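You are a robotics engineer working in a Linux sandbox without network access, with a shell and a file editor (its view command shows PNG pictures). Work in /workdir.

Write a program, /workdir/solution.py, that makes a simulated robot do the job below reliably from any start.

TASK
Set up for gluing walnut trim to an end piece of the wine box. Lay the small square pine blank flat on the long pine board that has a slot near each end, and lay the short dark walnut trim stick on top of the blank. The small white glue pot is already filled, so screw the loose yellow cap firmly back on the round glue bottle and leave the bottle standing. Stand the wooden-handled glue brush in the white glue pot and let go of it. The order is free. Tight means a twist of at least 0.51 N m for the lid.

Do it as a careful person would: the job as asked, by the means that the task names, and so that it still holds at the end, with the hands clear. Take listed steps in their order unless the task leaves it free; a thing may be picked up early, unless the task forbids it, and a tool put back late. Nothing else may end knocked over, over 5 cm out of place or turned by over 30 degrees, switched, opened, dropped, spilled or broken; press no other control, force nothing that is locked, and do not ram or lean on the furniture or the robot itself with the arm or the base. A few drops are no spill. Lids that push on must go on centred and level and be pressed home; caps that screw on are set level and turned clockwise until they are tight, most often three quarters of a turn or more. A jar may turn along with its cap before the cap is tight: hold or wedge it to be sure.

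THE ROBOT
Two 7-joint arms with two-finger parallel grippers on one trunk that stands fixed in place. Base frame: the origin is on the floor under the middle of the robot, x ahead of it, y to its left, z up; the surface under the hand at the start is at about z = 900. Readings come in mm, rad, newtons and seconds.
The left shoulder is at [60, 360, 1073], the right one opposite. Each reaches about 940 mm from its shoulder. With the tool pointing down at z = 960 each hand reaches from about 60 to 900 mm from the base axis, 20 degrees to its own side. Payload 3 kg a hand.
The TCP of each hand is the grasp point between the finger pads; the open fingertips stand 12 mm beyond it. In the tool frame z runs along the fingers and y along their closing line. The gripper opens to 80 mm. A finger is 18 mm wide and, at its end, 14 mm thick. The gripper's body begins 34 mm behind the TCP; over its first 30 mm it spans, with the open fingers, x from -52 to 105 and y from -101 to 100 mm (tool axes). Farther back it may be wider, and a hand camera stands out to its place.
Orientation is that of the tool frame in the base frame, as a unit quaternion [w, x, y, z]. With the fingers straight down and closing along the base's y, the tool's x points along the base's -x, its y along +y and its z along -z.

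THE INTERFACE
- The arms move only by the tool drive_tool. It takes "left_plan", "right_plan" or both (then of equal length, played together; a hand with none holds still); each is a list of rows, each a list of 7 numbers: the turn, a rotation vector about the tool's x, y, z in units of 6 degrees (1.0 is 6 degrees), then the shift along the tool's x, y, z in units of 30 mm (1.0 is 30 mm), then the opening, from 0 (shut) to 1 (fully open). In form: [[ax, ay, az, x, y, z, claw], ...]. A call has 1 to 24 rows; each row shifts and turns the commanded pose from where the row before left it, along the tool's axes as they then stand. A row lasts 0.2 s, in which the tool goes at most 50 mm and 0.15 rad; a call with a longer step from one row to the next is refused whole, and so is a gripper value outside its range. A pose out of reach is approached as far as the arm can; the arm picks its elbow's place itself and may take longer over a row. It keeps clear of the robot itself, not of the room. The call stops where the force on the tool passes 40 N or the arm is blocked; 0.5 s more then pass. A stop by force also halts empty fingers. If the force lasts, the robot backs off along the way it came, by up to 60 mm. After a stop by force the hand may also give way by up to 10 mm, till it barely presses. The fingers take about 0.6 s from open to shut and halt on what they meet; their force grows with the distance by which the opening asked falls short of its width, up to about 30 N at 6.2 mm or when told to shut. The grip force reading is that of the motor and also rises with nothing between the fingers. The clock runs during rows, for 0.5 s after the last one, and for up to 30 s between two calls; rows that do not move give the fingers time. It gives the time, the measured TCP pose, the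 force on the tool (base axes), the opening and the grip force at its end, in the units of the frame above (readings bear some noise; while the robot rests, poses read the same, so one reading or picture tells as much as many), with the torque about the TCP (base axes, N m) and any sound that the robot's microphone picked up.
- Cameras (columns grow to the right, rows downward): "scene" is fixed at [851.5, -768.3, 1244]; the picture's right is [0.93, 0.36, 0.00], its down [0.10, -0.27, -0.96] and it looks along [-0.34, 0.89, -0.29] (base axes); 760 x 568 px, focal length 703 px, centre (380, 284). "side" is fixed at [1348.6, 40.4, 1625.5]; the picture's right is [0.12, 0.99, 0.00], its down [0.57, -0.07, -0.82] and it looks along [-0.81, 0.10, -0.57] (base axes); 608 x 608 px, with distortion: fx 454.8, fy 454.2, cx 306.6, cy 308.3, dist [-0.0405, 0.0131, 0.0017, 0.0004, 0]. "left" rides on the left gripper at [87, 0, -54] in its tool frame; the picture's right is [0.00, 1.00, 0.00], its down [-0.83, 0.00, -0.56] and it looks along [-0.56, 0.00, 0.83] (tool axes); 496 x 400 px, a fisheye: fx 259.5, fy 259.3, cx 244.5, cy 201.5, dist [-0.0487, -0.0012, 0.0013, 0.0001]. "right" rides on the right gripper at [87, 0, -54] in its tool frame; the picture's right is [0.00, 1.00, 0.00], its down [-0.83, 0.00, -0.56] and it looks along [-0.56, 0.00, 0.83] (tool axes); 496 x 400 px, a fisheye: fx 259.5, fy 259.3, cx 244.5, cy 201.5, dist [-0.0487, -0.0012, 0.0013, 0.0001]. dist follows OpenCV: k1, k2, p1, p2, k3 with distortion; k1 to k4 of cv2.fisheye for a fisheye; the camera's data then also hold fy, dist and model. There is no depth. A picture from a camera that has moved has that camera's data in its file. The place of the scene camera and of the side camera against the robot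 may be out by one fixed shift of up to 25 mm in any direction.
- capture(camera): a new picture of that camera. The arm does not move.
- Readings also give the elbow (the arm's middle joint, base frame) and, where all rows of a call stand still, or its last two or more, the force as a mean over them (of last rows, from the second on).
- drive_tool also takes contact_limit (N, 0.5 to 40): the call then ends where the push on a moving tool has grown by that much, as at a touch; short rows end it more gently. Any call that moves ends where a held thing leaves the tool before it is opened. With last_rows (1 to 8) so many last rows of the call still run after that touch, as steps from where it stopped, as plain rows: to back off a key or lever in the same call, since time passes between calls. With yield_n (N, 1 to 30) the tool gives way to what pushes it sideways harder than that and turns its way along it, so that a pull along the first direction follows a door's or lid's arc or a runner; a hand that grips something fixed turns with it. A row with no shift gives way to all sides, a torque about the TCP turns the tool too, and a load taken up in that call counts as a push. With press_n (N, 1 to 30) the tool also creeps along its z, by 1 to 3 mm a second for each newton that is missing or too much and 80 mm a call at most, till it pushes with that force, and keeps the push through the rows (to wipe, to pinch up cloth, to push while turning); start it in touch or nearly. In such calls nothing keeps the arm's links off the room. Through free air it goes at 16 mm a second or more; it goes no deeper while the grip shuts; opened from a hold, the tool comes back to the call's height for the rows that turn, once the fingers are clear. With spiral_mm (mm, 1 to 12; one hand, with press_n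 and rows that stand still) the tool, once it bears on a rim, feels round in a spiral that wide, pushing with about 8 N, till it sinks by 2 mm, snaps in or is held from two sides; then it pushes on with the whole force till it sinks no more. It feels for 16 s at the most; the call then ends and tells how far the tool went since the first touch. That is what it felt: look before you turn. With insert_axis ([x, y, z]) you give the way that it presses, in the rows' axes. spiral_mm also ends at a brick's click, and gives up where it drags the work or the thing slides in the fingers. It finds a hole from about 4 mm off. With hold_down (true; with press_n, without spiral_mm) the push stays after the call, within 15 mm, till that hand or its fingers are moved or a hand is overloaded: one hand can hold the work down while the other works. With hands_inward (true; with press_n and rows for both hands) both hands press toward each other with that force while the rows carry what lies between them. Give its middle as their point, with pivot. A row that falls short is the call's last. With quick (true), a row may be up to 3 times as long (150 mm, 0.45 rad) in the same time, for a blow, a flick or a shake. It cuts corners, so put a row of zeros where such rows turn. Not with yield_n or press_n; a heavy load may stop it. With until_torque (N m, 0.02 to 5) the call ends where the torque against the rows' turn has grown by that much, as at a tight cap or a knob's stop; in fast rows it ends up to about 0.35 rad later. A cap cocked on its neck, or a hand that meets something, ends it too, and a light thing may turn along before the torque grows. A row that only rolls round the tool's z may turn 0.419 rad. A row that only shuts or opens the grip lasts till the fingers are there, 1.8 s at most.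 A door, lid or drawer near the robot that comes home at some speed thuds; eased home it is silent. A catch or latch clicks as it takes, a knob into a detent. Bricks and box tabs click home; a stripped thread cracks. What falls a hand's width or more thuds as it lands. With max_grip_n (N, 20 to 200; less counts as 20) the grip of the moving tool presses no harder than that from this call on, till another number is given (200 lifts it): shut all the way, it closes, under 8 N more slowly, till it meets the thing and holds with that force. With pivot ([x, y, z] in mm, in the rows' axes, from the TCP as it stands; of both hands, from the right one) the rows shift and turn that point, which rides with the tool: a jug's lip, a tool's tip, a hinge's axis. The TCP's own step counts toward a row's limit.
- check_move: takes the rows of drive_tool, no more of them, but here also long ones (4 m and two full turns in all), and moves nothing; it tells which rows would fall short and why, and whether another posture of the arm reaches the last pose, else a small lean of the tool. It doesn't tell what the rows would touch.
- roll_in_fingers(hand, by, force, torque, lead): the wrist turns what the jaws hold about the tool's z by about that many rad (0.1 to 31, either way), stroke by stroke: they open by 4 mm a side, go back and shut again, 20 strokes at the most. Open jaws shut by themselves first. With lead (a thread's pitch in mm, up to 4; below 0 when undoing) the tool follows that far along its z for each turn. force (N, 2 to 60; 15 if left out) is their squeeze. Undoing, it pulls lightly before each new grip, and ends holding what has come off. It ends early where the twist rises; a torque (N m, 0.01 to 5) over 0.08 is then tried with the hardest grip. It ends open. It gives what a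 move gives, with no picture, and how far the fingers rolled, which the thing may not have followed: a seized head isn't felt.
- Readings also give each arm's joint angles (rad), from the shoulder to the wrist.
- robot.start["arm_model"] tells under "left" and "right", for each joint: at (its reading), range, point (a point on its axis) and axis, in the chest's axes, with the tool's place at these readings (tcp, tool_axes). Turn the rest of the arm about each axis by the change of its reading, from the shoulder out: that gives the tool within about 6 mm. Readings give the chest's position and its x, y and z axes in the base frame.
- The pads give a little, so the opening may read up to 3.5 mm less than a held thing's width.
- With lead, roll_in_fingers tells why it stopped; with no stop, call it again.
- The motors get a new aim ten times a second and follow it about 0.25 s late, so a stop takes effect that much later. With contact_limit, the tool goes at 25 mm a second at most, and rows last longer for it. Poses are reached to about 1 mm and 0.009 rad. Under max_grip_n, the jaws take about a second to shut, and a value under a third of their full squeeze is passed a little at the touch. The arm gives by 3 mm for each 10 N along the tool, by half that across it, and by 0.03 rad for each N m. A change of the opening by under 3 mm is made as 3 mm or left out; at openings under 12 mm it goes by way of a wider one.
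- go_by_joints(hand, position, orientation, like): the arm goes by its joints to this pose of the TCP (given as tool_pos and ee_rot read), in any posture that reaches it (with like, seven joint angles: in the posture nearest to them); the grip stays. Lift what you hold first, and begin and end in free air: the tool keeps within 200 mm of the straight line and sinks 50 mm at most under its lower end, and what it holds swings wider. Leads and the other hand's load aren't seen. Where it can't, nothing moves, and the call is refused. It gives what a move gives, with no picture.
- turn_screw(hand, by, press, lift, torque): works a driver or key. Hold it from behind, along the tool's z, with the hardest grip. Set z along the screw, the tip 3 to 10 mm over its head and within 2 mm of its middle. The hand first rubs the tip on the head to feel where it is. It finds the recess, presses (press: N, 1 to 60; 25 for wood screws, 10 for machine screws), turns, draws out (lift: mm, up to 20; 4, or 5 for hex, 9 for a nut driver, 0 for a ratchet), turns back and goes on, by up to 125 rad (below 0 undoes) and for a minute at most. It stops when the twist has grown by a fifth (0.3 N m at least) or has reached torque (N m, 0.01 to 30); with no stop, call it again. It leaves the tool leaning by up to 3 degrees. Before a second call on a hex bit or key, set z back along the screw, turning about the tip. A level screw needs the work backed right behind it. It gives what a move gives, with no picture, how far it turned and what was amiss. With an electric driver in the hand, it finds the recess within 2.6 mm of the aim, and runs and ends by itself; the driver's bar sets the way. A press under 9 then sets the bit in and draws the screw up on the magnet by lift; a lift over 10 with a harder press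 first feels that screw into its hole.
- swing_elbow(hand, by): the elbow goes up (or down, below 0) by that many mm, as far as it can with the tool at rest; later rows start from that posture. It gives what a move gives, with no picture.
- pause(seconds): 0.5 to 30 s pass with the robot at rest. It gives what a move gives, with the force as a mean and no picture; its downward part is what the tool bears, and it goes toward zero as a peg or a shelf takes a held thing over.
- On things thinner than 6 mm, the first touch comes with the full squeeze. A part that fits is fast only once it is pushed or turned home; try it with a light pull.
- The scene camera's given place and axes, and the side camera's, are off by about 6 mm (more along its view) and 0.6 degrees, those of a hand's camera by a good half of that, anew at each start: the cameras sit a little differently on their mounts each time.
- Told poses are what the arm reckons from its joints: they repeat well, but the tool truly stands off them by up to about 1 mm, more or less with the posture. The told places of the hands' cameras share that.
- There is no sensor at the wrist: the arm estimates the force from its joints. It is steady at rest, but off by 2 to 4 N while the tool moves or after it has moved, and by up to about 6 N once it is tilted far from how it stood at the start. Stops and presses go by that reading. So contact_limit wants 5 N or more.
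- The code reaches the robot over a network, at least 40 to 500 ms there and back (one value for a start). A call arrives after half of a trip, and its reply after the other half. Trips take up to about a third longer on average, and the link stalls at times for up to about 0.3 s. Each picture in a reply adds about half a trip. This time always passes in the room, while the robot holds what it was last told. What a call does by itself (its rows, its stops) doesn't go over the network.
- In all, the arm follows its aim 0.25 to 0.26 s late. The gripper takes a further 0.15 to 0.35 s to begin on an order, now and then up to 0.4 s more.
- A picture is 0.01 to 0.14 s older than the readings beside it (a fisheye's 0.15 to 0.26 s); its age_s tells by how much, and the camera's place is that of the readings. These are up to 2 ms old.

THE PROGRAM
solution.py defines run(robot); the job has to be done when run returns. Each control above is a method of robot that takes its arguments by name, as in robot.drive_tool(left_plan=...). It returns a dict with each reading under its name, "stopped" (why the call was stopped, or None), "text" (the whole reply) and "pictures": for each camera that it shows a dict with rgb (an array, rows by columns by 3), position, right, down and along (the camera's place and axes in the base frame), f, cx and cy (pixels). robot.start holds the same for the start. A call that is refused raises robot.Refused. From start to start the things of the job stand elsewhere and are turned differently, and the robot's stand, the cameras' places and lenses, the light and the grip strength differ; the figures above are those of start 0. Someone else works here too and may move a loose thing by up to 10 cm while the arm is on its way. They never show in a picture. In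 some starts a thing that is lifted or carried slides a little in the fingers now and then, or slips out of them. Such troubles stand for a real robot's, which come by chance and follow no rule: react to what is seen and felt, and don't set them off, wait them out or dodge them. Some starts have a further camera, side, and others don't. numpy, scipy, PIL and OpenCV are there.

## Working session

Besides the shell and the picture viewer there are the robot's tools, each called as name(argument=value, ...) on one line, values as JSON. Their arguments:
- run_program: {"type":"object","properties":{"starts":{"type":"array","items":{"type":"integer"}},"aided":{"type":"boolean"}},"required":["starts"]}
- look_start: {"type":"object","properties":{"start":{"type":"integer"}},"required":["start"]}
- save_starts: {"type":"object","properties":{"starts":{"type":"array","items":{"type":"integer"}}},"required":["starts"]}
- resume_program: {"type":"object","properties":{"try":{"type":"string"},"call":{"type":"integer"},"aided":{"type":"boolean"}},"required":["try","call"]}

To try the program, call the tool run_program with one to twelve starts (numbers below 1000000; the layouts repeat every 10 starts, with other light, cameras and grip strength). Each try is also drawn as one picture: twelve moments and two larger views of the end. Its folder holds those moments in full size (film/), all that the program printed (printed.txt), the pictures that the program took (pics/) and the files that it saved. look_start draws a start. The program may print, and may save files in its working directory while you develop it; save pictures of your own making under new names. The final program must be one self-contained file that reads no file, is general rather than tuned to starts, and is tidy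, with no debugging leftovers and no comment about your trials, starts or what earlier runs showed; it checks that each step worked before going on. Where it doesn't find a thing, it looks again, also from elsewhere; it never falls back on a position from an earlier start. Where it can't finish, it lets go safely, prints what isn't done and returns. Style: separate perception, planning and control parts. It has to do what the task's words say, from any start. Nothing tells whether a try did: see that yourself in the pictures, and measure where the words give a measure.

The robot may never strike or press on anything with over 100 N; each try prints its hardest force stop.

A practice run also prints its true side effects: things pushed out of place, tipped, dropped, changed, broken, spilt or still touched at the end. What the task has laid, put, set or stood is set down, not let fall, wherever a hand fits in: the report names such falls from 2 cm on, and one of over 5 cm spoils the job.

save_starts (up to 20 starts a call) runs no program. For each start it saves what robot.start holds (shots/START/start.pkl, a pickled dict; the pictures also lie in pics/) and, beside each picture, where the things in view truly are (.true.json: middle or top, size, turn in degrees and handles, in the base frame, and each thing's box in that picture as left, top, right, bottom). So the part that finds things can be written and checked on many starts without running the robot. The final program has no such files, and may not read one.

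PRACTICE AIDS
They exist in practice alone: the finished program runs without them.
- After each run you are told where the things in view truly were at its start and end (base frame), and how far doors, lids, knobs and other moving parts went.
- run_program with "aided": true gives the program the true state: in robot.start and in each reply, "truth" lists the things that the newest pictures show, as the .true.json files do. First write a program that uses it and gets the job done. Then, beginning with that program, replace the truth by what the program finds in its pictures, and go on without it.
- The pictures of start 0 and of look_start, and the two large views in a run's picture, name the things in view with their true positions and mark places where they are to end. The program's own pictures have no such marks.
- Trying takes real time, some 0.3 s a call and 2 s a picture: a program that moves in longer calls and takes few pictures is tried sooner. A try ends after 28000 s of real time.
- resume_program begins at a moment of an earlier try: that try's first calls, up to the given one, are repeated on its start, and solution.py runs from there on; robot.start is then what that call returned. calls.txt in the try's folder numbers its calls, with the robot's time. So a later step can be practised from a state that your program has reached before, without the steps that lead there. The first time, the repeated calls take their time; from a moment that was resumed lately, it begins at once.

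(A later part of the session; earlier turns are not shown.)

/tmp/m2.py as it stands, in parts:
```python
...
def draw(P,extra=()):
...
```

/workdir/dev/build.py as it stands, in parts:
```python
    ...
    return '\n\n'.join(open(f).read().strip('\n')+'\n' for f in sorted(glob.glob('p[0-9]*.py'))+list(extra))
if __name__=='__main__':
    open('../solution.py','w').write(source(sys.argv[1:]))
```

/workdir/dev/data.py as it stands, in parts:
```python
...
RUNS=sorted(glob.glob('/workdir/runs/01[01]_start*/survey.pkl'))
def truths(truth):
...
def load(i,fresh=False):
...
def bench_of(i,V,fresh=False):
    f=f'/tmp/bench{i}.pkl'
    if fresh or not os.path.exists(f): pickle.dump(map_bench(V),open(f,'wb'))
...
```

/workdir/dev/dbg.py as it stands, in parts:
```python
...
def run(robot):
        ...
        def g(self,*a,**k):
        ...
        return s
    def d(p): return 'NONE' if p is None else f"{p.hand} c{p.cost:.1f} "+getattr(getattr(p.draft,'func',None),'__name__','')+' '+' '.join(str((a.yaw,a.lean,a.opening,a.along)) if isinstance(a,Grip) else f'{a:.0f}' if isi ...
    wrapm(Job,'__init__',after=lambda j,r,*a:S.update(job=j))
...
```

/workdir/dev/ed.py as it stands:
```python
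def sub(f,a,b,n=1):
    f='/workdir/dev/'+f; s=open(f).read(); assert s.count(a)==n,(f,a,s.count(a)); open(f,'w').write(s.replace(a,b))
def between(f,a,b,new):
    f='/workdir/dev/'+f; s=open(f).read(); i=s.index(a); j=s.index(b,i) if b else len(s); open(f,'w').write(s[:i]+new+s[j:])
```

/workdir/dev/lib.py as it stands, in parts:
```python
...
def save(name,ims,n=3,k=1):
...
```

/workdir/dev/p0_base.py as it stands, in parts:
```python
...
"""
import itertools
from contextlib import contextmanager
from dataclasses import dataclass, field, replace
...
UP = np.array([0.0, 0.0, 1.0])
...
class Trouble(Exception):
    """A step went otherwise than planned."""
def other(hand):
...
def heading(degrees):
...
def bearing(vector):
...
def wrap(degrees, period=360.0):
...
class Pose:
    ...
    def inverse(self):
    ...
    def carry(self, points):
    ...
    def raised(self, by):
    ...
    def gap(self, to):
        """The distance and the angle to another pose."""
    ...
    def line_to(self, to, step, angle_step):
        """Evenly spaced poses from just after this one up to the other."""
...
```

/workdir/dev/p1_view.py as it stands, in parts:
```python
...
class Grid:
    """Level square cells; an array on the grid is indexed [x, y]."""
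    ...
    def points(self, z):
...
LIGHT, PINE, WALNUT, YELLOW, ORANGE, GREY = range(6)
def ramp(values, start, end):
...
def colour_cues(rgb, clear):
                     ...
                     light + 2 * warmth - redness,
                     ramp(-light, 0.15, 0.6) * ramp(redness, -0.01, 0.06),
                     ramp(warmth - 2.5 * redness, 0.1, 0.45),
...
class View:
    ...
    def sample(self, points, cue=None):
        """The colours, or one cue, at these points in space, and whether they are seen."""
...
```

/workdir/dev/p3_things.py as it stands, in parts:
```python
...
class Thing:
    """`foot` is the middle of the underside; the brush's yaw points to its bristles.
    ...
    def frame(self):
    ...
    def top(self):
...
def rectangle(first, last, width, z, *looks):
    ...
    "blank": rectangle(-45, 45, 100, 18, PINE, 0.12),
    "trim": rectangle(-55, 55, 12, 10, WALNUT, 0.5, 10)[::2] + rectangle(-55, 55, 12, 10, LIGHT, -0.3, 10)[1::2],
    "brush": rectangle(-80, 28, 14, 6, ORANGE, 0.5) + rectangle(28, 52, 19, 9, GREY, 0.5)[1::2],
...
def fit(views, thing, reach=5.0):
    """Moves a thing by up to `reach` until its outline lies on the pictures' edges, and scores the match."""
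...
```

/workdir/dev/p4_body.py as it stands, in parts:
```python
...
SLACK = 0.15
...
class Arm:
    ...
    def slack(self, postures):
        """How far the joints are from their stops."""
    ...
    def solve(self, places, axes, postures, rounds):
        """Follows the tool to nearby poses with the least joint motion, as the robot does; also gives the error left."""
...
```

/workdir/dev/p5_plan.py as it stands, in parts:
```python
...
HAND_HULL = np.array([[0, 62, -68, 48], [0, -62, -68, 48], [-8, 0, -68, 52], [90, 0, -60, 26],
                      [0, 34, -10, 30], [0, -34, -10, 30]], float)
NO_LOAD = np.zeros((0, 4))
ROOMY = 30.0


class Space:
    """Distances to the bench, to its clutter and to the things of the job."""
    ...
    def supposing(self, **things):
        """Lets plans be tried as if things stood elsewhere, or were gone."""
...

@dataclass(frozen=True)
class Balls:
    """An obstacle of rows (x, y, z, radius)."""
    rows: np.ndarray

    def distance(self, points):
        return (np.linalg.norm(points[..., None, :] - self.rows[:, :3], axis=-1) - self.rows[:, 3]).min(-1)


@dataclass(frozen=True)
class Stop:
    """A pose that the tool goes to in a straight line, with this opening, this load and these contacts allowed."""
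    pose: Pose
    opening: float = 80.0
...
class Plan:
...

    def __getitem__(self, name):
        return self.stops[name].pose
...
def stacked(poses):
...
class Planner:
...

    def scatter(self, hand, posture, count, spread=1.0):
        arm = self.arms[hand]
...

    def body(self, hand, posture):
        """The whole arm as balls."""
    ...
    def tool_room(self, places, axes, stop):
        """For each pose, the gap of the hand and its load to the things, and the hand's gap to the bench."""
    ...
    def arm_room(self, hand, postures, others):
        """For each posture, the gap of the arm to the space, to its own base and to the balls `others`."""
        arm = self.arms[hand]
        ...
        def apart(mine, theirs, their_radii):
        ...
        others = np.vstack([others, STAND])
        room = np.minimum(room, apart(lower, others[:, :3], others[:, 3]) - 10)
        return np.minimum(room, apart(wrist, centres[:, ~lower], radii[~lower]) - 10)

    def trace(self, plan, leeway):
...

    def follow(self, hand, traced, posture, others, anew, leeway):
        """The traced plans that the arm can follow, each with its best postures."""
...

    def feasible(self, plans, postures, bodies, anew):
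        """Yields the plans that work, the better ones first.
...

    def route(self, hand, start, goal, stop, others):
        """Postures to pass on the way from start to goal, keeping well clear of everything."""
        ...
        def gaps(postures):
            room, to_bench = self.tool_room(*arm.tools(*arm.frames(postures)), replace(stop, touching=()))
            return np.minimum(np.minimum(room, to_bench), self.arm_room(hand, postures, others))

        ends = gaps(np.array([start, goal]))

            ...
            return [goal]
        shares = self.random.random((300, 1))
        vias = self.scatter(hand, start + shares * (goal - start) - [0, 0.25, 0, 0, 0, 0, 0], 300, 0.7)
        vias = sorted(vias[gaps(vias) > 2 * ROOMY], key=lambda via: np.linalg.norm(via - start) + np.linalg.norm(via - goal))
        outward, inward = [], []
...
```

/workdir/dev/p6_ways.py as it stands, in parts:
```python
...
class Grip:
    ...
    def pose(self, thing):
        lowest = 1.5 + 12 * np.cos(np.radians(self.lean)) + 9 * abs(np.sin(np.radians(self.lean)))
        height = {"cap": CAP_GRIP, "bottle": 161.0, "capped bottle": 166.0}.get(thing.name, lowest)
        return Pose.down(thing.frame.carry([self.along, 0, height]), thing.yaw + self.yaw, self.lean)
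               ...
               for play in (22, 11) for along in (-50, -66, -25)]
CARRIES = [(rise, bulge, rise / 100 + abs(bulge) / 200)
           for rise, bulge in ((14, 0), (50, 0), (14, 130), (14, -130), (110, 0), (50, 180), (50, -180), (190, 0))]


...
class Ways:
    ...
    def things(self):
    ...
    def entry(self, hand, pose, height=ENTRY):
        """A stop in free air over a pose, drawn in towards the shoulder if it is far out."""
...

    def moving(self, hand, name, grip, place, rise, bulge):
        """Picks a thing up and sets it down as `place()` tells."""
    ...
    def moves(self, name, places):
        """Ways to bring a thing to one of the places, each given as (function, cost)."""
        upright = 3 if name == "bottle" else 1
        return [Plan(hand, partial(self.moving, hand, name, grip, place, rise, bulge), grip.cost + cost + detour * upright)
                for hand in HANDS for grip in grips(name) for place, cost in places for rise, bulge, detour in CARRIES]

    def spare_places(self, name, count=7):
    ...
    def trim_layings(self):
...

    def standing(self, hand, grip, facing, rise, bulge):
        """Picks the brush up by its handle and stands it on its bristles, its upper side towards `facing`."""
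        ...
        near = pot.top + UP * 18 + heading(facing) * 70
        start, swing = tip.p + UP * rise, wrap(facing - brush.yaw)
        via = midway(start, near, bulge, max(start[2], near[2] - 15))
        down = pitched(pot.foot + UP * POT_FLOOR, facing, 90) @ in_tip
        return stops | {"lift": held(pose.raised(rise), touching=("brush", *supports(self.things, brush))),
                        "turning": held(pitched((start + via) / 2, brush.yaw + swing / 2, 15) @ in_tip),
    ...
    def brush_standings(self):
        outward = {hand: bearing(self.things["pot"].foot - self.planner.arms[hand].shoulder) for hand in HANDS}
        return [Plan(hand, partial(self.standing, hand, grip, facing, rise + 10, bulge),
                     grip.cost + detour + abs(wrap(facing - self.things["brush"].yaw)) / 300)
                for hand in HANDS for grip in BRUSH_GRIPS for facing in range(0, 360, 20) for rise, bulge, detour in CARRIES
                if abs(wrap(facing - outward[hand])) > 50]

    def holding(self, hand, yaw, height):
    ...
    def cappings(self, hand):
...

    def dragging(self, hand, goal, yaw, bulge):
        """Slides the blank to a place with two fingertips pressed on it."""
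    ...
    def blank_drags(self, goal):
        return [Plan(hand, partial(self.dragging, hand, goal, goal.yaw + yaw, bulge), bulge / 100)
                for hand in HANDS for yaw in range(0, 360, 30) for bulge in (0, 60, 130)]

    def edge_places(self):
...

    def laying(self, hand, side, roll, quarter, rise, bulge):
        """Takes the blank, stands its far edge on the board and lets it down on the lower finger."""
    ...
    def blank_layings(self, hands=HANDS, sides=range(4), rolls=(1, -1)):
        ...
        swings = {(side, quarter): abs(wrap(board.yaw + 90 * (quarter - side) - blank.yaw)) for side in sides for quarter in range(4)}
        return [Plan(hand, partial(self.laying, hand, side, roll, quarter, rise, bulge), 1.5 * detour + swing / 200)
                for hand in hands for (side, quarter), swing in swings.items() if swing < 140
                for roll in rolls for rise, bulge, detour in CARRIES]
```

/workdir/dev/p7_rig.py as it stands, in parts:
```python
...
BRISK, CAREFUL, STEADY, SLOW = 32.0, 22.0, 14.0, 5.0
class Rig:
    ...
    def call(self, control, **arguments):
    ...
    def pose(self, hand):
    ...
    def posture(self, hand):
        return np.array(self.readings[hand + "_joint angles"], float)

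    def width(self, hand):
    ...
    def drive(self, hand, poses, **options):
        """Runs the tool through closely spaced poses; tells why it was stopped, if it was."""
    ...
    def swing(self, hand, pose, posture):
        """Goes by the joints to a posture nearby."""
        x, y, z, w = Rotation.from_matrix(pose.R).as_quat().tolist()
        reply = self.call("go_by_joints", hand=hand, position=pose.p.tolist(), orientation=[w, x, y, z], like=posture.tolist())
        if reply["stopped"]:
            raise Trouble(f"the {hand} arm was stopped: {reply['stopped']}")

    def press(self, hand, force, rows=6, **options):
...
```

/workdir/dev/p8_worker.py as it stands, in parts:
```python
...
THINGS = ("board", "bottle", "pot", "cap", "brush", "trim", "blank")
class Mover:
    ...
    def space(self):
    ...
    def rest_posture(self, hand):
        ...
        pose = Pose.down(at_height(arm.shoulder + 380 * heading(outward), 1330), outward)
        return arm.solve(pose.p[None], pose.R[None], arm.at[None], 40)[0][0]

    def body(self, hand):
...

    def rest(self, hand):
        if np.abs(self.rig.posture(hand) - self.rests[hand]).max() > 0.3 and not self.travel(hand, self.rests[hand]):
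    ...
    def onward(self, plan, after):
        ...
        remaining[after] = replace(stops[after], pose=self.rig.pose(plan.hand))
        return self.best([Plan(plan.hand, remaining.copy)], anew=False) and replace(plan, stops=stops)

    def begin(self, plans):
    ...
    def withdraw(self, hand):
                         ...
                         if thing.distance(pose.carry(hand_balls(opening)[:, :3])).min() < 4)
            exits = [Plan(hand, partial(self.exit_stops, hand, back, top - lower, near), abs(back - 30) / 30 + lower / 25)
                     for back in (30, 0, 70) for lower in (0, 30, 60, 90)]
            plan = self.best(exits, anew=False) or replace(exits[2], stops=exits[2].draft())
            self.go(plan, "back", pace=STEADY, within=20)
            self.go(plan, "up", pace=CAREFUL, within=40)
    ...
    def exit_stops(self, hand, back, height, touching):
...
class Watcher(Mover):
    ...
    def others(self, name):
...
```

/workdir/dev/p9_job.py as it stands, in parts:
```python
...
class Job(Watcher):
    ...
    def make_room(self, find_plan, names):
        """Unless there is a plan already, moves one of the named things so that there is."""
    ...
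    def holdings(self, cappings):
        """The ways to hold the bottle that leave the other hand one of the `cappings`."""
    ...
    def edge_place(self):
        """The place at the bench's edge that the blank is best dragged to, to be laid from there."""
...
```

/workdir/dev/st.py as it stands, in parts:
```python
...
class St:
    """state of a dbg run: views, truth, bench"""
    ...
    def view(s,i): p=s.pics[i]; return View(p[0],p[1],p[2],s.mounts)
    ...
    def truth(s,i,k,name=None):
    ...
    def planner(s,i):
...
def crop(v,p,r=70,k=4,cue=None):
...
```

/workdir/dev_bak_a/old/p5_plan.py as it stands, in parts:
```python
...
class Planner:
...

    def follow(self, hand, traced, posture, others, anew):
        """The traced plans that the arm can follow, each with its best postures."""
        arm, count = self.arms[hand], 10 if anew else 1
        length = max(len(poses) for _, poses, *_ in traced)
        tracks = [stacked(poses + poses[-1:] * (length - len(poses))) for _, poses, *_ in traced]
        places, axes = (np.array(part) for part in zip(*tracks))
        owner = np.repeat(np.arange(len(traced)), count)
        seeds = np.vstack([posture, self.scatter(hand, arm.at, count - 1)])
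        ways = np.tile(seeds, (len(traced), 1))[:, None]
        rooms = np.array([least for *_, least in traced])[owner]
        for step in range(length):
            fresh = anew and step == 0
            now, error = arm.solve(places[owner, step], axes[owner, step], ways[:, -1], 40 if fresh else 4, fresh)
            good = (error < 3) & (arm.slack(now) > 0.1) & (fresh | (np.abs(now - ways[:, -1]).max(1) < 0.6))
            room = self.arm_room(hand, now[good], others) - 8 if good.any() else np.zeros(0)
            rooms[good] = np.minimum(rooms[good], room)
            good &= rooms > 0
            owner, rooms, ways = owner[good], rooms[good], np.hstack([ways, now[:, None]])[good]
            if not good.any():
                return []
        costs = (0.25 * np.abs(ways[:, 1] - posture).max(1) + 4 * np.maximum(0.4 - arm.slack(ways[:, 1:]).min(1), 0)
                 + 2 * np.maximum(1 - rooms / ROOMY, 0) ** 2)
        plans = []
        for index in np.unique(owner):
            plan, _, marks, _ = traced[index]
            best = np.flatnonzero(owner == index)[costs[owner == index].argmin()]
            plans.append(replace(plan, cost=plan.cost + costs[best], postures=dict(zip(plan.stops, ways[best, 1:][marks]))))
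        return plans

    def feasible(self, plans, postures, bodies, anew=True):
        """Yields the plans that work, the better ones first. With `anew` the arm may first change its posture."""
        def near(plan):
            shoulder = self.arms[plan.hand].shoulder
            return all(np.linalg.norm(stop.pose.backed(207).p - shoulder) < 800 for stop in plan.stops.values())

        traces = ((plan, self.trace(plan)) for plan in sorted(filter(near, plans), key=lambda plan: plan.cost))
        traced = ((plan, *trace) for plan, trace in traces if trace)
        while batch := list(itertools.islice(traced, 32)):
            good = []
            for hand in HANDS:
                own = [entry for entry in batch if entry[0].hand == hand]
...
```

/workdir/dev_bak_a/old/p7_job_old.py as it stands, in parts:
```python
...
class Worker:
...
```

```bash
cd /workdir/dev; python3 - <<'E'
from ed import *
sub('p0_base.py','import itertools\n','import heapq\nimport itertools\n')
sub('p5_plan.py','''ROOMY = 30.0
''','''ROOMY = 30.0
KEY_STOPS = ("grip", "touch", "set", "end", "wound")
''')
between('p5_plan.py','@dataclass(frozen=True)\nclass Plan:','    def __getitem__','''@dataclass(frozen=True)
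class Plan:
    """One way of doing a step. `draft` gives its named stops from the things' places as then known, or None.

    `detours` are further arguments for the draft, each with its cost, that change only the way between the key stops."""
    hand: str
    draft: partial
    cost: float = 0.0
    detours: tuple = ()
    stops: dict = None
    postures: dict = None

''')
between('p5_plan.py','    def scatter(','    def body(','')
between('p5_plan.py','    def follow(','    def route(','''    def follow(self, hand, traced, posture, others, anew):
        """The traced plans that the arm can follow, each with its best postures."""
        arm, leeway = self.arms[hand], 0.0 if anew else LEEWAY
        length = max(len(poses) for _, poses, *_ in traced)
        tracks = [stacked(poses + poses[-1:] * (length - len(poses))) for _, poses, *_ in traced]
        places, axes = (np.array(part) for part in zip(*tracks))
        seeds = [arm.postures(poses[0]) if anew else posture[None] for _, poses, *_ in traced]
        seeds = [each[np.argsort(-arm.slack(each))[:24]] for each in seeds]
        owner = np.repeat(np.arange(len(traced)), [len(each) for each in seeds])
        ways = np.vstack(seeds)[:, None]
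        rooms = np.array([least for *_, least in traced])[owner]
        for step in range(length):
            now, error = arm.solve(places[owner, step], axes[owner, step], ways[:, -1], 3)
            good = (error < 3) & (arm.slack(now) > SLACK - leeway / 40) & (np.abs(now - ways[:, -1]).max(1) < 0.6)
            owner, rooms, ways = owner[good], rooms[good], np.hstack([ways, now[:, None]])[good]
            if len(owner) and (step % 2 == 0 or step == length - 1):
                rooms = np.minimum(rooms, self.arm_room(hand, ways[:, -1], others) + 3 * leeway)
                owner, rooms, ways = (each[rooms > -leeway] for each in (owner, rooms, ways))
        costs = (0.25 * np.abs(ways[:, 1] - posture).max(1) + 0.15 * np.abs(ways[:, 1, 2])
                 + 5 * np.maximum(0.4 - arm.slack(ways[:, 1:]).min(1), 0) + 3 * np.maximum(1 - rooms / ROOMY, 0) ** 2)
        plans = []
        for index in np.unique(owner):
            plan, _, marks, _ = traced[index]
            best = np.flatnonzero(owner == index)[costs[owner == index].argmin()]
            plans.append(replace(plan, cost=plan.cost + costs[best], postures=dict(zip(plan.stops, ways[best, 1:][marks]))))
        return plans

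    def attains(self, hand, stop, others):
        """Whether any posture puts the tool at a stop without a collision."""
        postures = self.arms[hand].postures(stop.pose)
        return (len(postures) > 0 and np.min(self.tool_room(*stacked([stop.pose]), stop)) >= 0
                and self.arm_room(hand, postures, others).max() > 0)

    def promising(self, plans, bodies):
        """Yields drafted plans, the cheapest first, leaving out those with a key stop that cannot be attained."""
        known, order = {}, itertools.count()

        def attained(hand, stop):
            key = hand, stop.opening, stop.pose.p.round().tobytes(), stop.pose.R.round(2).tobytes()
            if key not in known:
                known[key] = self.attains(hand, stop, bodies[other(hand)])
            return known[key]

        queue = sorted((plan.cost, next(order), plan) for plan in plans)
        while queue:
            plan = heapq.heappop(queue)[2]
            stops = plan.draft()
            if stops and all(attained(plan.hand, stops[name]) for name in KEY_STOPS if name in stops):
                for arguments, cost in plan.detours:
                    detour = Plan(plan.hand, partial(plan.draft, *arguments), plan.cost + cost)
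                    heapq.heappush(queue, (detour.cost, next(order), detour))
                yield replace(plan, stops=stops)

    def feasible(self, plans, postures, bodies):
        """Yields the plans that work from some posture, the better ones first."""
        traces = ((plan, self.trace(plan, 0.0)) for plan in itertools.islice(self.promising(plans, bodies), 1200))
        traced = itertools.islice(((plan, *trace) for plan, trace in traces if trace), 400)
        good = []
        while batch := list(itertools.islice(traced, 25)):
            for hand in HANDS:
                own = [entry for entry in batch if entry[0].hand == hand]
                good += self.follow(hand, own, postures[hand], bodies[other(hand)], True) if own else []
            good.sort(key=lambda plan: plan.cost)
            while good and good[0].cost < batch[-1][0].cost + 2.2:
                yield good.pop(0)
        yield from good

    def passable(self, hand, stops, posture, others):
        """Whether the arm can go through these stops from its posture; under way, it gets some leeway."""
        plan = Plan(hand, None, stops=stops)
        trace = self.trace(plan, LEEWAY)
        return bool(trace and self.follow(hand, [(plan, *trace)], posture, others, False))

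''')
sub('p5_plan.py','ROOMY = 30.0','ROOMY, LEEWAY = 30.0, 3.0')
sub('p5_plan.py','''        room = np.minimum(room, apart(lower, others[:, :3], others[:, 3]) - 10)
        return np.minimum(room, apart(wrist, centres[:, ~lower], radii[~lower]) - 10)
''','''        own = apart(wrist, centres[:, ~lower], radii[~lower])
        return np.minimum(room - 12, np.minimum(apart(lower, others[:, :3], others[:, 3]), own) - 22)
''')
sub('p5_plan.py','''        """For each posture, the gap of the arm to the space, to its own base and to the balls `others`."""''','''        """For each posture, the arm's spare gap to the space, to its own base and to the balls `others`."""''')
sub('p5_plan.py','''self.arm_room(hand, postures, others))

        ends''','''self.arm_room(hand, postures, others) + 12)

        ends''')
sub('p5_plan.py','''        shares = self.random.random((300, 1))
        vias = self.scatter(hand, start + shares * (goal - start) - [0, 0.25, 0, 0, 0, 0, 0], 300, 0.7)
''','''        vias = self.random.normal(start + self.random.random((300, 1)) * (goal - start), [0.4, 0.3, 0.4, 0.3, 0.9, 0.4, 1.0])
        vias = np.clip(vias - [0, 0.25, 0, 0, 0, 0, 0], arm.low + SLACK, arm.high - SLACK)
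''')
# ways
sub('p6_ways.py','''CARRIES = [(rise, bulge, rise / 100 + abs(bulge) / 200)
           for rise, bulge in ((14, 0), (50, 0), (14, 130), (14, -130), (110, 0), (50, 180), (50, -180), (190, 0))]
''','''LOW_CARRY = 14.0


def carries(weight=1.0):
    """Higher and wider ways to carry a thing: ((rise, bulge), cost)."""
    return tuple(((rise, bulge), weight * ((rise - LOW_CARRY) / 100 + abs(bulge) / 200))
                 for rise, bulge in ((50, 0), (LOW_CARRY, 130), (LOW_CARRY, -130), (110, 0), (50, 180), (50, -180), (190, 0)))
''')
sub('p6_ways.py','def moving(self, hand, name, grip, place, rise, bulge):','def moving(self, hand, name, grip, place, rise=LOW_CARRY, bulge=0):')
sub('p6_ways.py','''        upright = 3 if name == "bottle" else 1
        return [Plan(hand, partial(self.moving, hand, name, grip, place, rise, bulge), grip.cost + cost + detour * upright)
                for hand in HANDS for grip in grips(name) for place, cost in places for rise, bulge, detour in CARRIES]
''','''        return [Plan(hand, partial(self.moving, hand, name, grip, place), grip.cost + cost, carries(3 if name == "bottle" else 1))
                for hand in HANDS for grip in grips(name) for place, cost in places]
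''')
sub('p6_ways.py','def standing(self, hand, grip, facing, rise, bulge):','def standing(self, hand, grip, facing, rise=LOW_CARRY, bulge=0):')
sub('p6_ways.py','start, swing = tip.p + UP * rise, wrap','start, swing = tip.p + UP * (rise + 10), wrap')
sub('p6_ways.py','"lift": held(pose.raised(rise), touching=("brush",','"lift": held(pose.raised(rise + 10), touching=("brush",')
sub('p6_ways.py','''        return [Plan(hand, partial(self.standing, hand, grip, facing, rise + 10, bulge),
                     grip.cost + detour + abs(wrap(facing - self.things["brush"].yaw)) / 300)
                for hand in HANDS for grip in BRUSH_GRIPS for facing in range(0, 360, 20) for rise, bulge, detour in CARRIES
                if abs(wrap(facing - outward[hand])) > 50]
''','''        return [Plan(hand, partial(self.standing, hand, grip, facing),
                     grip.cost + abs(wrap(facing - self.things["brush"].yaw)) / 300, carries())
                for hand in HANDS for grip in BRUSH_GRIPS for facing in range(0, 360, 20) if abs(wrap(facing - outward[hand])) > 50]
''')
sub('p6_ways.py','def dragging(self, hand, goal, yaw, bulge):','def dragging(self, hand, goal, yaw, bulge=0):')
sub('p6_ways.py','''        return [Plan(hand, partial(self.dragging, hand, goal, goal.yaw + yaw, bulge), bulge / 100)
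                for hand in HANDS for yaw in range(0, 360, 30) for bulge in (0, 60, 130)]
''','''        return [Plan(hand, partial(self.dragging, hand, goal, goal.yaw + yaw), 0.0, (((60,), 0.6), ((130,), 1.3)))
                for hand in HANDS for yaw in range(0, 360, 30)]
''')
sub('p6_ways.py','def laying(self, hand, side, roll, quarter, rise, bulge):','def laying(self, hand, side, roll, quarter, rise=LOW_CARRY, bulge=0):')
sub('p6_ways.py','''        return [Plan(hand, partial(self.laying, hand, side, roll, quarter, rise, bulge), 1.5 * detour + swing / 200)
                for hand in hands for (side, quarter), swing in swings.items() if swing < 140
                for roll in rolls for rise, bulge, detour in CARRIES]''','''        return [Plan(hand, partial(self.laying, hand, side, roll, quarter), swing / 200, carries(1.5))
                for hand in hands for (side, quarter), swing in swings.items() if swing < 140 for roll in rolls]''')
# mover
sub('p8_worker.py','''        return arm.solve(pose.p[None], pose.R[None], arm.at[None], 40)[0][0]
''','''        return min(arm.postures(pose), key=lambda posture: abs(posture[2]) + abs(posture[4]))
''')
between('p8_worker.py','    def feasible(','    def rest(self','''    def obstacle(self, hand):
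        """An arm as it stands in the other's way; a hand that holds something is a thing of its own."""
        return self.body(hand)[:-len(HAND_HULL)] if hand in self.held else self.body(hand)

    def feasible(self, plans, bodies=None):
        """The plans that work, with the other arm at rest unless it holds something or its body is given."""
        usual = {hand: self.obstacle(hand) if hand in self.held else self.planner.body(hand, self.rests[hand]) for hand in HANDS}
        return self.planner.feasible(plans, {hand: self.rig.posture(hand) for hand in HANDS}, usual | (bodies or {}))

    def best(self, plans, bodies=None):
        return next(self.feasible(plans, bodies), None)

    def passable(self, hand, stops):
        return self.planner.passable(hand, stops, self.rig.posture(hand), self.obstacle(other(hand)))

    def travel(self, hand, goal):
        """Brings the arm to a posture in short hops; tells whether there was a way."""
        arm = self.arms[hand]
        for _ in range(4):
            start = self.rig.posture(hand)
            route = self.planner.route(hand, start, goal, Stop(None, self.rig.width(hand)), self.body(other(hand)))
            if route is None:
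                return False
            hops = []
            for a, b in zip([start] + route, route):
                count = int((np.abs(b - a) / [0.7, 0.6, 0.7, 0.7, 1.0, 0.9, 2.0]).max()) + 1
                hops += list(np.linspace(a, b, count + 1)[1:])
            for done, hop in enumerate(hops, 1):
                if not self.rig.swing(hand, arm.pose(hop), hop):
                    if not self.passable(hand, {"here": Stop(self.rig.pose(hand)), "there": Stop(arm.pose(hop))}):
                        return False
                    self.rig.drive(hand, self.rig.pose(hand).line_to(arm.pose(hop), BRISK, 8))
                if done < len(hops) and np.abs(self.rig.posture(hand) - hop).max() > 0.3:
                    break
            else:
                return self.rig.pose(hand).gap(arm.pose(goal))[0] < 25
        return False

''')
sub('p8_worker.py','''        return self.best([Plan(plan.hand, remaining.copy)], anew=False) and replace(plan, stops=stops)
''','''        return replace(plan, stops=stops) if self.passable(plan.hand, remaining) else None
''')
sub('p8_worker.py','''            exits = [Plan(hand, partial(self.exit_stops, hand, back, top - lower, near), abs(back - 30) / 30 + lower / 25)
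                     for back in (30, 0, 70) for lower in (0, 30, 60, 90)]
            plan = self.best(exits, anew=False) or replace(exits[2], stops=exits[2].draft())
''','''            exits = [self.exit_stops(hand, back, top - lower, near) for lower in (0, 30, 60, 90) for back in (30, 0, 70)]
            plan = Plan(hand, None, stops=next((stops for stops in exits if self.passable(hand, stops)), exits[6]))
''')
sub('p7_rig.py','''        """Goes by the joints to a posture nearby."""
        x, y, z, w = Rotation.from_matrix(pose.R).as_quat().tolist()
        reply = self.call("go_by_joints", hand=hand, position=pose.p.tolist(), orientation=[w, x, y, z], like=posture.tolist())
        if reply["stopped"]:
            raise Trouble(f"the {hand} arm was stopped: {reply['stopped']}")
''','''        """Goes by the joints to a posture nearby; tells whether the robot agreed to."""
        x, y, z, w = Rotation.from_matrix(pose.R).as_quat().tolist()
        try:
            reply = self.call("go_by_joints", hand=hand, position=pose.p.tolist(), orientation=[w, x, y, z], like=posture.tolist())
        except Trouble:
            return False
        if reply["stopped"]:
            raise Trouble(f"the {hand} arm was stopped: {reply['stopped']}")
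        return True
''')
E
cat > fj.py <<'E'
"""offline Job on a saved layout (no robot)"""
from data import *
from st import St
class Fake:
    Refused=RuntimeError
    def __init__(s,start): s.start=start
def job_of(start,bench,things):
    J=Job(Fake(start)); J.planner.space=Space(bench,things); J.missing=set()
    for h in HANDS: J.rig.readings[h+'_joint angles']=J.rests[h]
    def transfer(name,plans):
        p=next(plans); fr=p["set"]@p["grip"].inverse()@J.things[name].frame
        J.things[name]=replace(J.things[name],foot=fr.p,yaw=bearing(fr.R[:,0])); print('   moved',name,fr.p,d(p),flush=True)
    J.transfer=transfer
    return J
def layout(i):
    st,pics,n=pickle.load(open(RUNS[i],'rb')); T=truths(pics[-1][3]); f=f'/tmp/bench{i}.pkl'
    b=pickle.load(open(f,'rb')) if os.path.exists(f) else bench_of(i,load(i)[1])
    return job_of(st,b,T)
def from_run(run,i=None):
    s=St(run); i=s.n if i is None else i; K=s.known(min(i,len(s.pics)-1))
    for k in THINGS:
        if k not in K and i==s.n: K[k]=s.truth(i-1,k)
    return job_of(s.start,s.bench,K)
def d(p): return 'NONE' if p is None else f"{p.hand} c{p.cost:.1f} "+' '.join(str((a.yaw,a.lean,a.opening,a.along)) if isinstance(a,Grip) else f'{a:.0f}' if isinstance(a,(int,float)) else '' for a in p.draft.args[1:])
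E
cat > /tmp/f.py <<'E'
import sys; sys.path.insert(0,'/workdir/dev')
from fj import *
def test(J):
    W=J.ways
    def T(what,f):
        t=time.time()
        try: r=f()
        except Trouble as e: r='TROUBLE '+str(e)
        print(' ',what,r,'%.0fs'%(time.time()-t),flush=True)
    def cap():
        def can_turn():
            with J.space.supposing(cap=None): return next(J.holdings(W.regrips),None)
        J.make_room(can_turn,("bottle",)); J.make_room(lambda: next(J.holdings(W.cappings),None),("cap",))
        h=next(J.holdings(W.cappings)); links,hand=np.split(J.planner.body(h.hand,h.postures['grip']),[-6])
        with J.space.supposing(holder=Balls(hand)): c=J.best(W.cappings(other(h.hand)),{h.hand:links})
        return d(h)+' | '+d(c)
    home=J.things['bottle']; T('cap',cap); J.things.pop('cap'); J.things['bottle']=replace(home,name='capped bottle')
    def blank():
        s=''
        if not J.best(W.blank_layings()):
            J.make_room(J.edge_place,("trim","cap","brush","bottle")); p=J.edge_place(); s=f'{p.foot} '+d(J.best(W.blank_drags(p)))+' | '; J.things['blank']=p
        return s+d(J.best(W.blank_layings()))
    T('blank',blank); J.things['blank']=Thing('blank',J.things['board'].top,J.things['board'].yaw)
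    def trim(): J.make_room(lambda: J.best(W.trim_layings()),("trim","bottle")); return d(J.best(W.trim_layings()))
    T('trim',trim); J.things['trim']=Thing('trim',J.things['blank'].top,J.things['board'].yaw)
    def brush(): J.make_room(lambda: J.best(W.brush_standings()),("brush","bottle")); return d(J.best(W.brush_standings()))
    T('brush',brush)
if __name__=='__main__':
  for a in sys.argv[1:]:
    print('==',a); test(layout(int(a)) if len(a)==1 else from_run(a))
E
export OMP_NUM_THREADS=1 OPENBLAS_NUM_THREADS=1; (timeout 550 python3 /tmp/f.py 0 1 2 3 4 > /tmp/f1.txt 2>&1 & timeout 550 python3 /tmp/f.py 5 6 7 8 9 > /tmp/f2.txt 2>&1; wait); cat /tmp/f1.txt /tmp/f2.txt
```

```text
== 0
  cap right c0.5 0 78 | left c0.3 (30, 0, 60, 0) 30 6s
  blank [488.3 -53.7 900. ] right c0.4  105 | right c1.4 0 -1 3 30s
  trim right c0.7  (0, 0, 34.0, 0)  50 0 2s
  brush left c1.0 (180, 10, 36.0, -50) 140 3s
== 1
  cap left c1.6 270 78 | right c3.2 (300, 0, 60, 0) 255 4s
  blank [ 238.3 -185.7  900. ] left c0.6  255 | left c3.0 0 1 1 33s
  trim right c4.3  (180, 0, 23.0, 0)  10s
   moved brush [355. 250. 900.] right c0.5  (0, 0, 36.0, 0) 
  brush left c5.3 (180, 30, 36.0, -50) 200 190 0 26s
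== 2
  cap TROUBLE there is no room to work 9s
== 5
  cap right c0.6 330 78 | left c1.9 (300, 0, 60, 0) 300 5s
  blank [ 487.3 -138.9  900. ] right c0.4  420 | left c1.7 2 1 3 50 0 19s
  trim right c0.7  (0, 0, 34.0, 0)  50 0 2s
  brush left c1.1 (0, 0, 36.0, -50) 120 3s
== 6
   moved cap [615. -20. 900.] left c4.6  (30, 30, 60, 0) 
  cap right c0.9 15 78 | left c1.2 (150, 0, 60, 0) 105 11s
  blank [494.5  34.  900. ] left c0.4  330 | right c1.2 3 -1 1 50 0 24s
  trim left c1.0  (0, 0, 34.0, 0)  50 0 2s
  brush left c1.6 (0, 0, 36.0, -50) 140 50 0 3s
== 7
  cap right c0.6 345 78 | left c1.1 (300, 0, 60, 0) 300 6s
  blank [489.2  -3.9 900. ] right c0.4  60 | right c1.3 0 -1 3 50 0 21s
  trim right c1.9  (180, -18, 34.0, 0)  2s
  brush left c3.7 (180, 0, 25.0, -25) 120 5s
== 8
  cap right c1.2 0 87 | left c1.0 (330, 0, 60, 0) 330 6s
  blank [442.1 -44.9 900. ] right c0.3  375 | right c2.4 3 -1 3 14 -130 37s
  trim right c1.1  (180, 0, 34.0, 0)  50 0 3s
  brush left c1.2 (0, 0, 36.0, -50) 240 3s
== 9
  cap right c0.6 0 78 | left c3.9 (150, 0, 60, 0) 60 3s
  blank [ 493.  -132.9  900. ] right c0.4  90 | left c1.3 1 1 1 50 0 28s
  trim right c1.5  (0, 0, 34.0, 0)  2s
  brush left c1.1 (0, 0, 36.0, -50) 100 3s
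```

```bash
cd /workdir/dev; export OMP_NUM_THREADS=1 OPENBLAS_NUM_THREADS=1; (timeout 300 python3 /tmp/f.py 3 4 > /tmp/f1.txt 2>&1 &
cat > /tmp/o2.py <<'E'
import sys; sys.path.insert(0,'/workdir/dev'); sys.path.insert(0,'/tmp')
from fj import *
from m2 import draw
ims=[]
for i in map(int,sys.argv[1]):
    J=layout(i); st,views,_,_=load(i); g=J.space.bench.grid
    G=Grid(g.origin,2.5,(g.shape[0]*2,g.shape[1]*2)); pts=G.points(900)
    tot=np.zeros(pts.shape); W=np.zeros(pts.shape[:2])
    for v in views:
        rgb,seen=v.sample(pts); rays=v.pose.p-pts; w=seen*(rays[...,2]*200/(rays**2).sum(-1))**12; tot+=rgb*w[...,None]; W+=w
    ims+=[(tot/(W[...,None]+1e-30))[::-1,::-1],draw(J.planner)]
    print({k:(t.foot[:2].tolist(),t.yaw) for k,t in J.things.items()})
save('/tmp/a.png',ims,2,0.9)
E
python3 /tmp/o2.py 21; wait); cat /tmp/f1.txt
```

```text
{'blank': ([314.0, 429.0], 45.0), 'board': ([501.0, 622.0], 155.0), 'trim': ([437.0, 334.0], -59.0), 'bottle': ([124.0, 584.0], -134.0), 'cap': ([227.0, 692.0], -45.0), 'brush': ([86.0, 817.0], 113.0), 'pot': ([362.0, 895.0], 124.0)}
{'blank': ([281.0, -214.0], -7.0), 'board': ([480.0, -312.0], -90.0), 'trim': ([403.0, -412.0], 87.0), 'bottle': ([449.0, 71.0], -163.0), 'cap': ([400.0, -22.0], -90.0), 'brush': ([346.0, 291.0], 89.0), 'pot': ([778.0, 21.0], -145.0)}
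== 3
  cap right c0.6 345 78 | left c0.3 (60, 0, 60, 0) 60 6s
  blank [539. -40. 900.] right c0.6  60 | left c4.4 0 1 0 190 0 35s
  trim left c0.9  (180, 0, 34.0, 0)  50 0 1s
  brush left c2.3 (0, -10, 36.0, -50) 120 50 0 3s
== 4
   moved cap [765.  90. 900.] left c2.4  (300, 18, 60, 0)  50 0
  cap right c2.1 15 87 | left c1.8 (90, 0, 60, 0) 90 28s
  blank [444.2 -54.  900. ] right c0.4  -30 | left c1.4 1 1 1 50 0 27s
  trim right c0.7  (180, 0, 34.0, 0)  50 0 2s
  brush left c5.3 (180, 20, 36.0, -66) 260 110 0 7s
```

View /tmp/a.png

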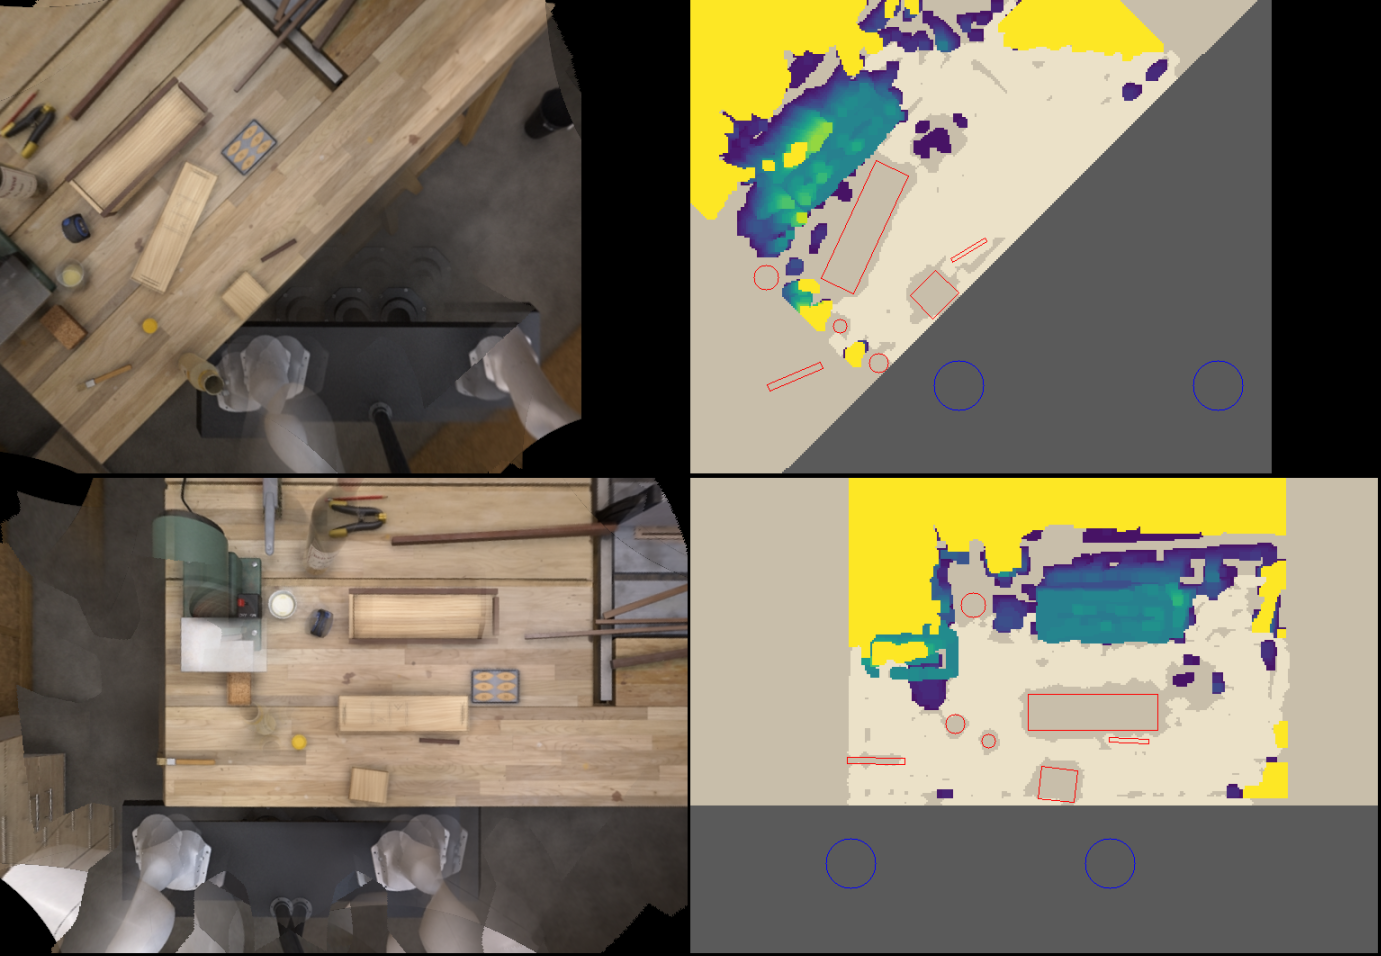

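```bash
cd /workdir/dev; export OMP_NUM_THREADS=1; cat > /tmp/t.py <<'E'
import sys; sys.path.insert(0,'/workdir/dev')
from st import *
ims=[]
for r in (30,31,33,34,35,36,38,39):
    s=St(f'023_start{r}'); n=min(s.n,30); T=s.truth(n-1,'trim'); V=[s.view(i) for i in range(n)]
    V=sorted([v for v in V if v.sample(T.top[None,None])[1].all()],key=lambda v:np.linalg.norm(v.pose.p-T.foot))
    out=[]
    for v in V[:3]:
        c=crop(v,T.top,40,3); ims.append(c)
        for sg in (1,-1):
            face=(v.pose.p-T.frame.carry([55*sg,0,5]))@heading(T.yaw)*sg
            if face>100:
                p=T.frame.carry([[55*sg,0,5],[30*sg,0,10],[64*sg,0,0]])[None]
                out.append((v.sample(p,LIGHT)[0][0].round(2).tolist(),v.sample(p,WALNUT)[0][0].round(1).tolist()))
    print(r,edge_scores(V,fit(V,T)),str(out).replace('0000','')[:10],[np.round(o,2).tolist() for o in out])
save('/tmp/a.png',ims,6)
E
python3 /tmp/t.py
```

```text
30 [1.0, 1.0, 1.0, 1.0] [] []
31 [1.0, 1.0, 1.0, 1.0] [([-1.7699 [[[-1.77, -0.64, 0.06], [1.0, 1.0, 0.0]]]
33 [1.0, 1.0, 1.0, 1.0] [([-1.6299 [[[-1.63, -0.47, 0.2], [0.7, 0.7, 0.0]]]
34 [1.0, 1.0, 0.88, 1.0] [] []
35 [1.0, 1.0, 1.0, 1.0] [] []
36 [1.0, 1.0, 1.0, -0.16] [] []
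38 [1.0, 1.0, 1.0, 1.0] [([-1.75,  [[[-1.75, -0.49, 0.18], [0.9, 0.8, 0.0]]]
39 [1.0, 1.0, 1.0, 1.0] [] []
```

View /tmp/a.png

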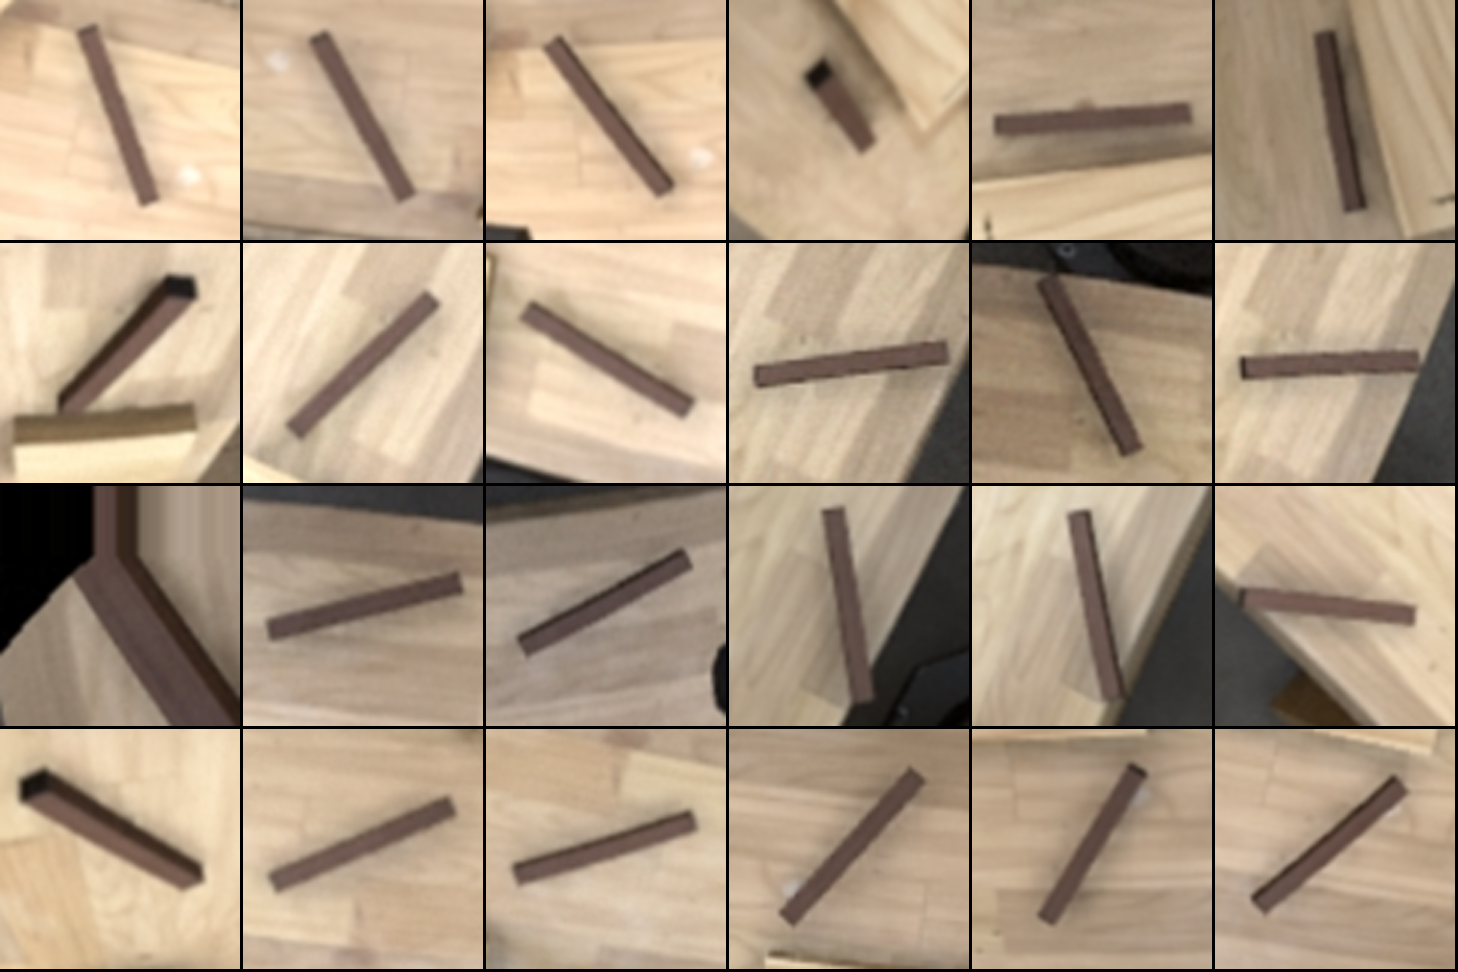

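```bash
cd /workdir/dev; export OMP_NUM_THREADS=1; python3 - <<'E'
from ed import *
sub('p1_view.py','ramp(-light, 0.15, 0.6) * ramp(redness, -0.01, 0.06),','ramp(-light, 0.15, 0.6) * (0.35 + 0.65 * ramp(redness, -0.01, 0.06)),')
sub('p3_things.py','rectangle(-55, 55, 12, 10, WALNUT, 0.5, 10)[::2] + rectangle(-55, 55, 12, 10, LIGHT, -0.3, 10)[1::2]','rectangle(-55, 55, 12, 10, WALNUT, 0.55, 10)[::2] + rectangle(-55, 55, 12, 10, WALNUT, 0.28, 10)[1::2]')
E
cat > /tmp/t.py <<'E'
import sys; sys.path.insert(0,'/workdir/dev')
from st import *
ims=[]
for r in (30,31,33,34,35,36,38,39):
    s=St(f'023_start{r}'); n=min(s.n,28); V=[s.view(i) for i in range(n)]
    T=s.truth(n-1,'trim'); print(r,'trim',edge_scores(V,fit(V,T)),end=' ')
    T=s.truth(n-1,'pot'); print('pot',edge_scores(V,fit(V,T)))
    V=sorted([v for v in V if v.sample(T.top[None,None])[1].all()],key=lambda v:np.linalg.norm(v.pose.p-T.foot))
    ims+=[crop(V[0],T.top,36,3),crop(V[0],T.top,36,3,GREY),crop(V[2],T.top,36,3)]
save('/tmp/a.png',ims,6)
E
python3 /tmp/t.py
```

```text
30 trim [1.0, 1.0, 1.0, 1.0] pot [0.86, 0.76, 0.97]
31 trim [1.0, 1.0, 1.0, 1.0] pot [0.33, 0.34, 0.57]
33 trim [1.0, 1.0, 1.0, 1.0] pot [0.71, 0.89, 0.95]
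34 trim [1.0, 1.0, 1.0, 1.0] pot [0.66, 0.65, 0.76]
35 trim [1.0, 1.0, 1.0, 1.0] pot [0.8, 0.88, 0.69]
36 trim [0.97, 1.0, 1.0, 1.0] pot [0.98, 0.63, 0.94]
38 trim [1.0, 1.0, 1.0, 1.0] pot [0.96, 0.81, 0.8]
39 trim [1.0, 1.0, 1.0, 1.0] pot [0.91, 0.71, 0.82]
```

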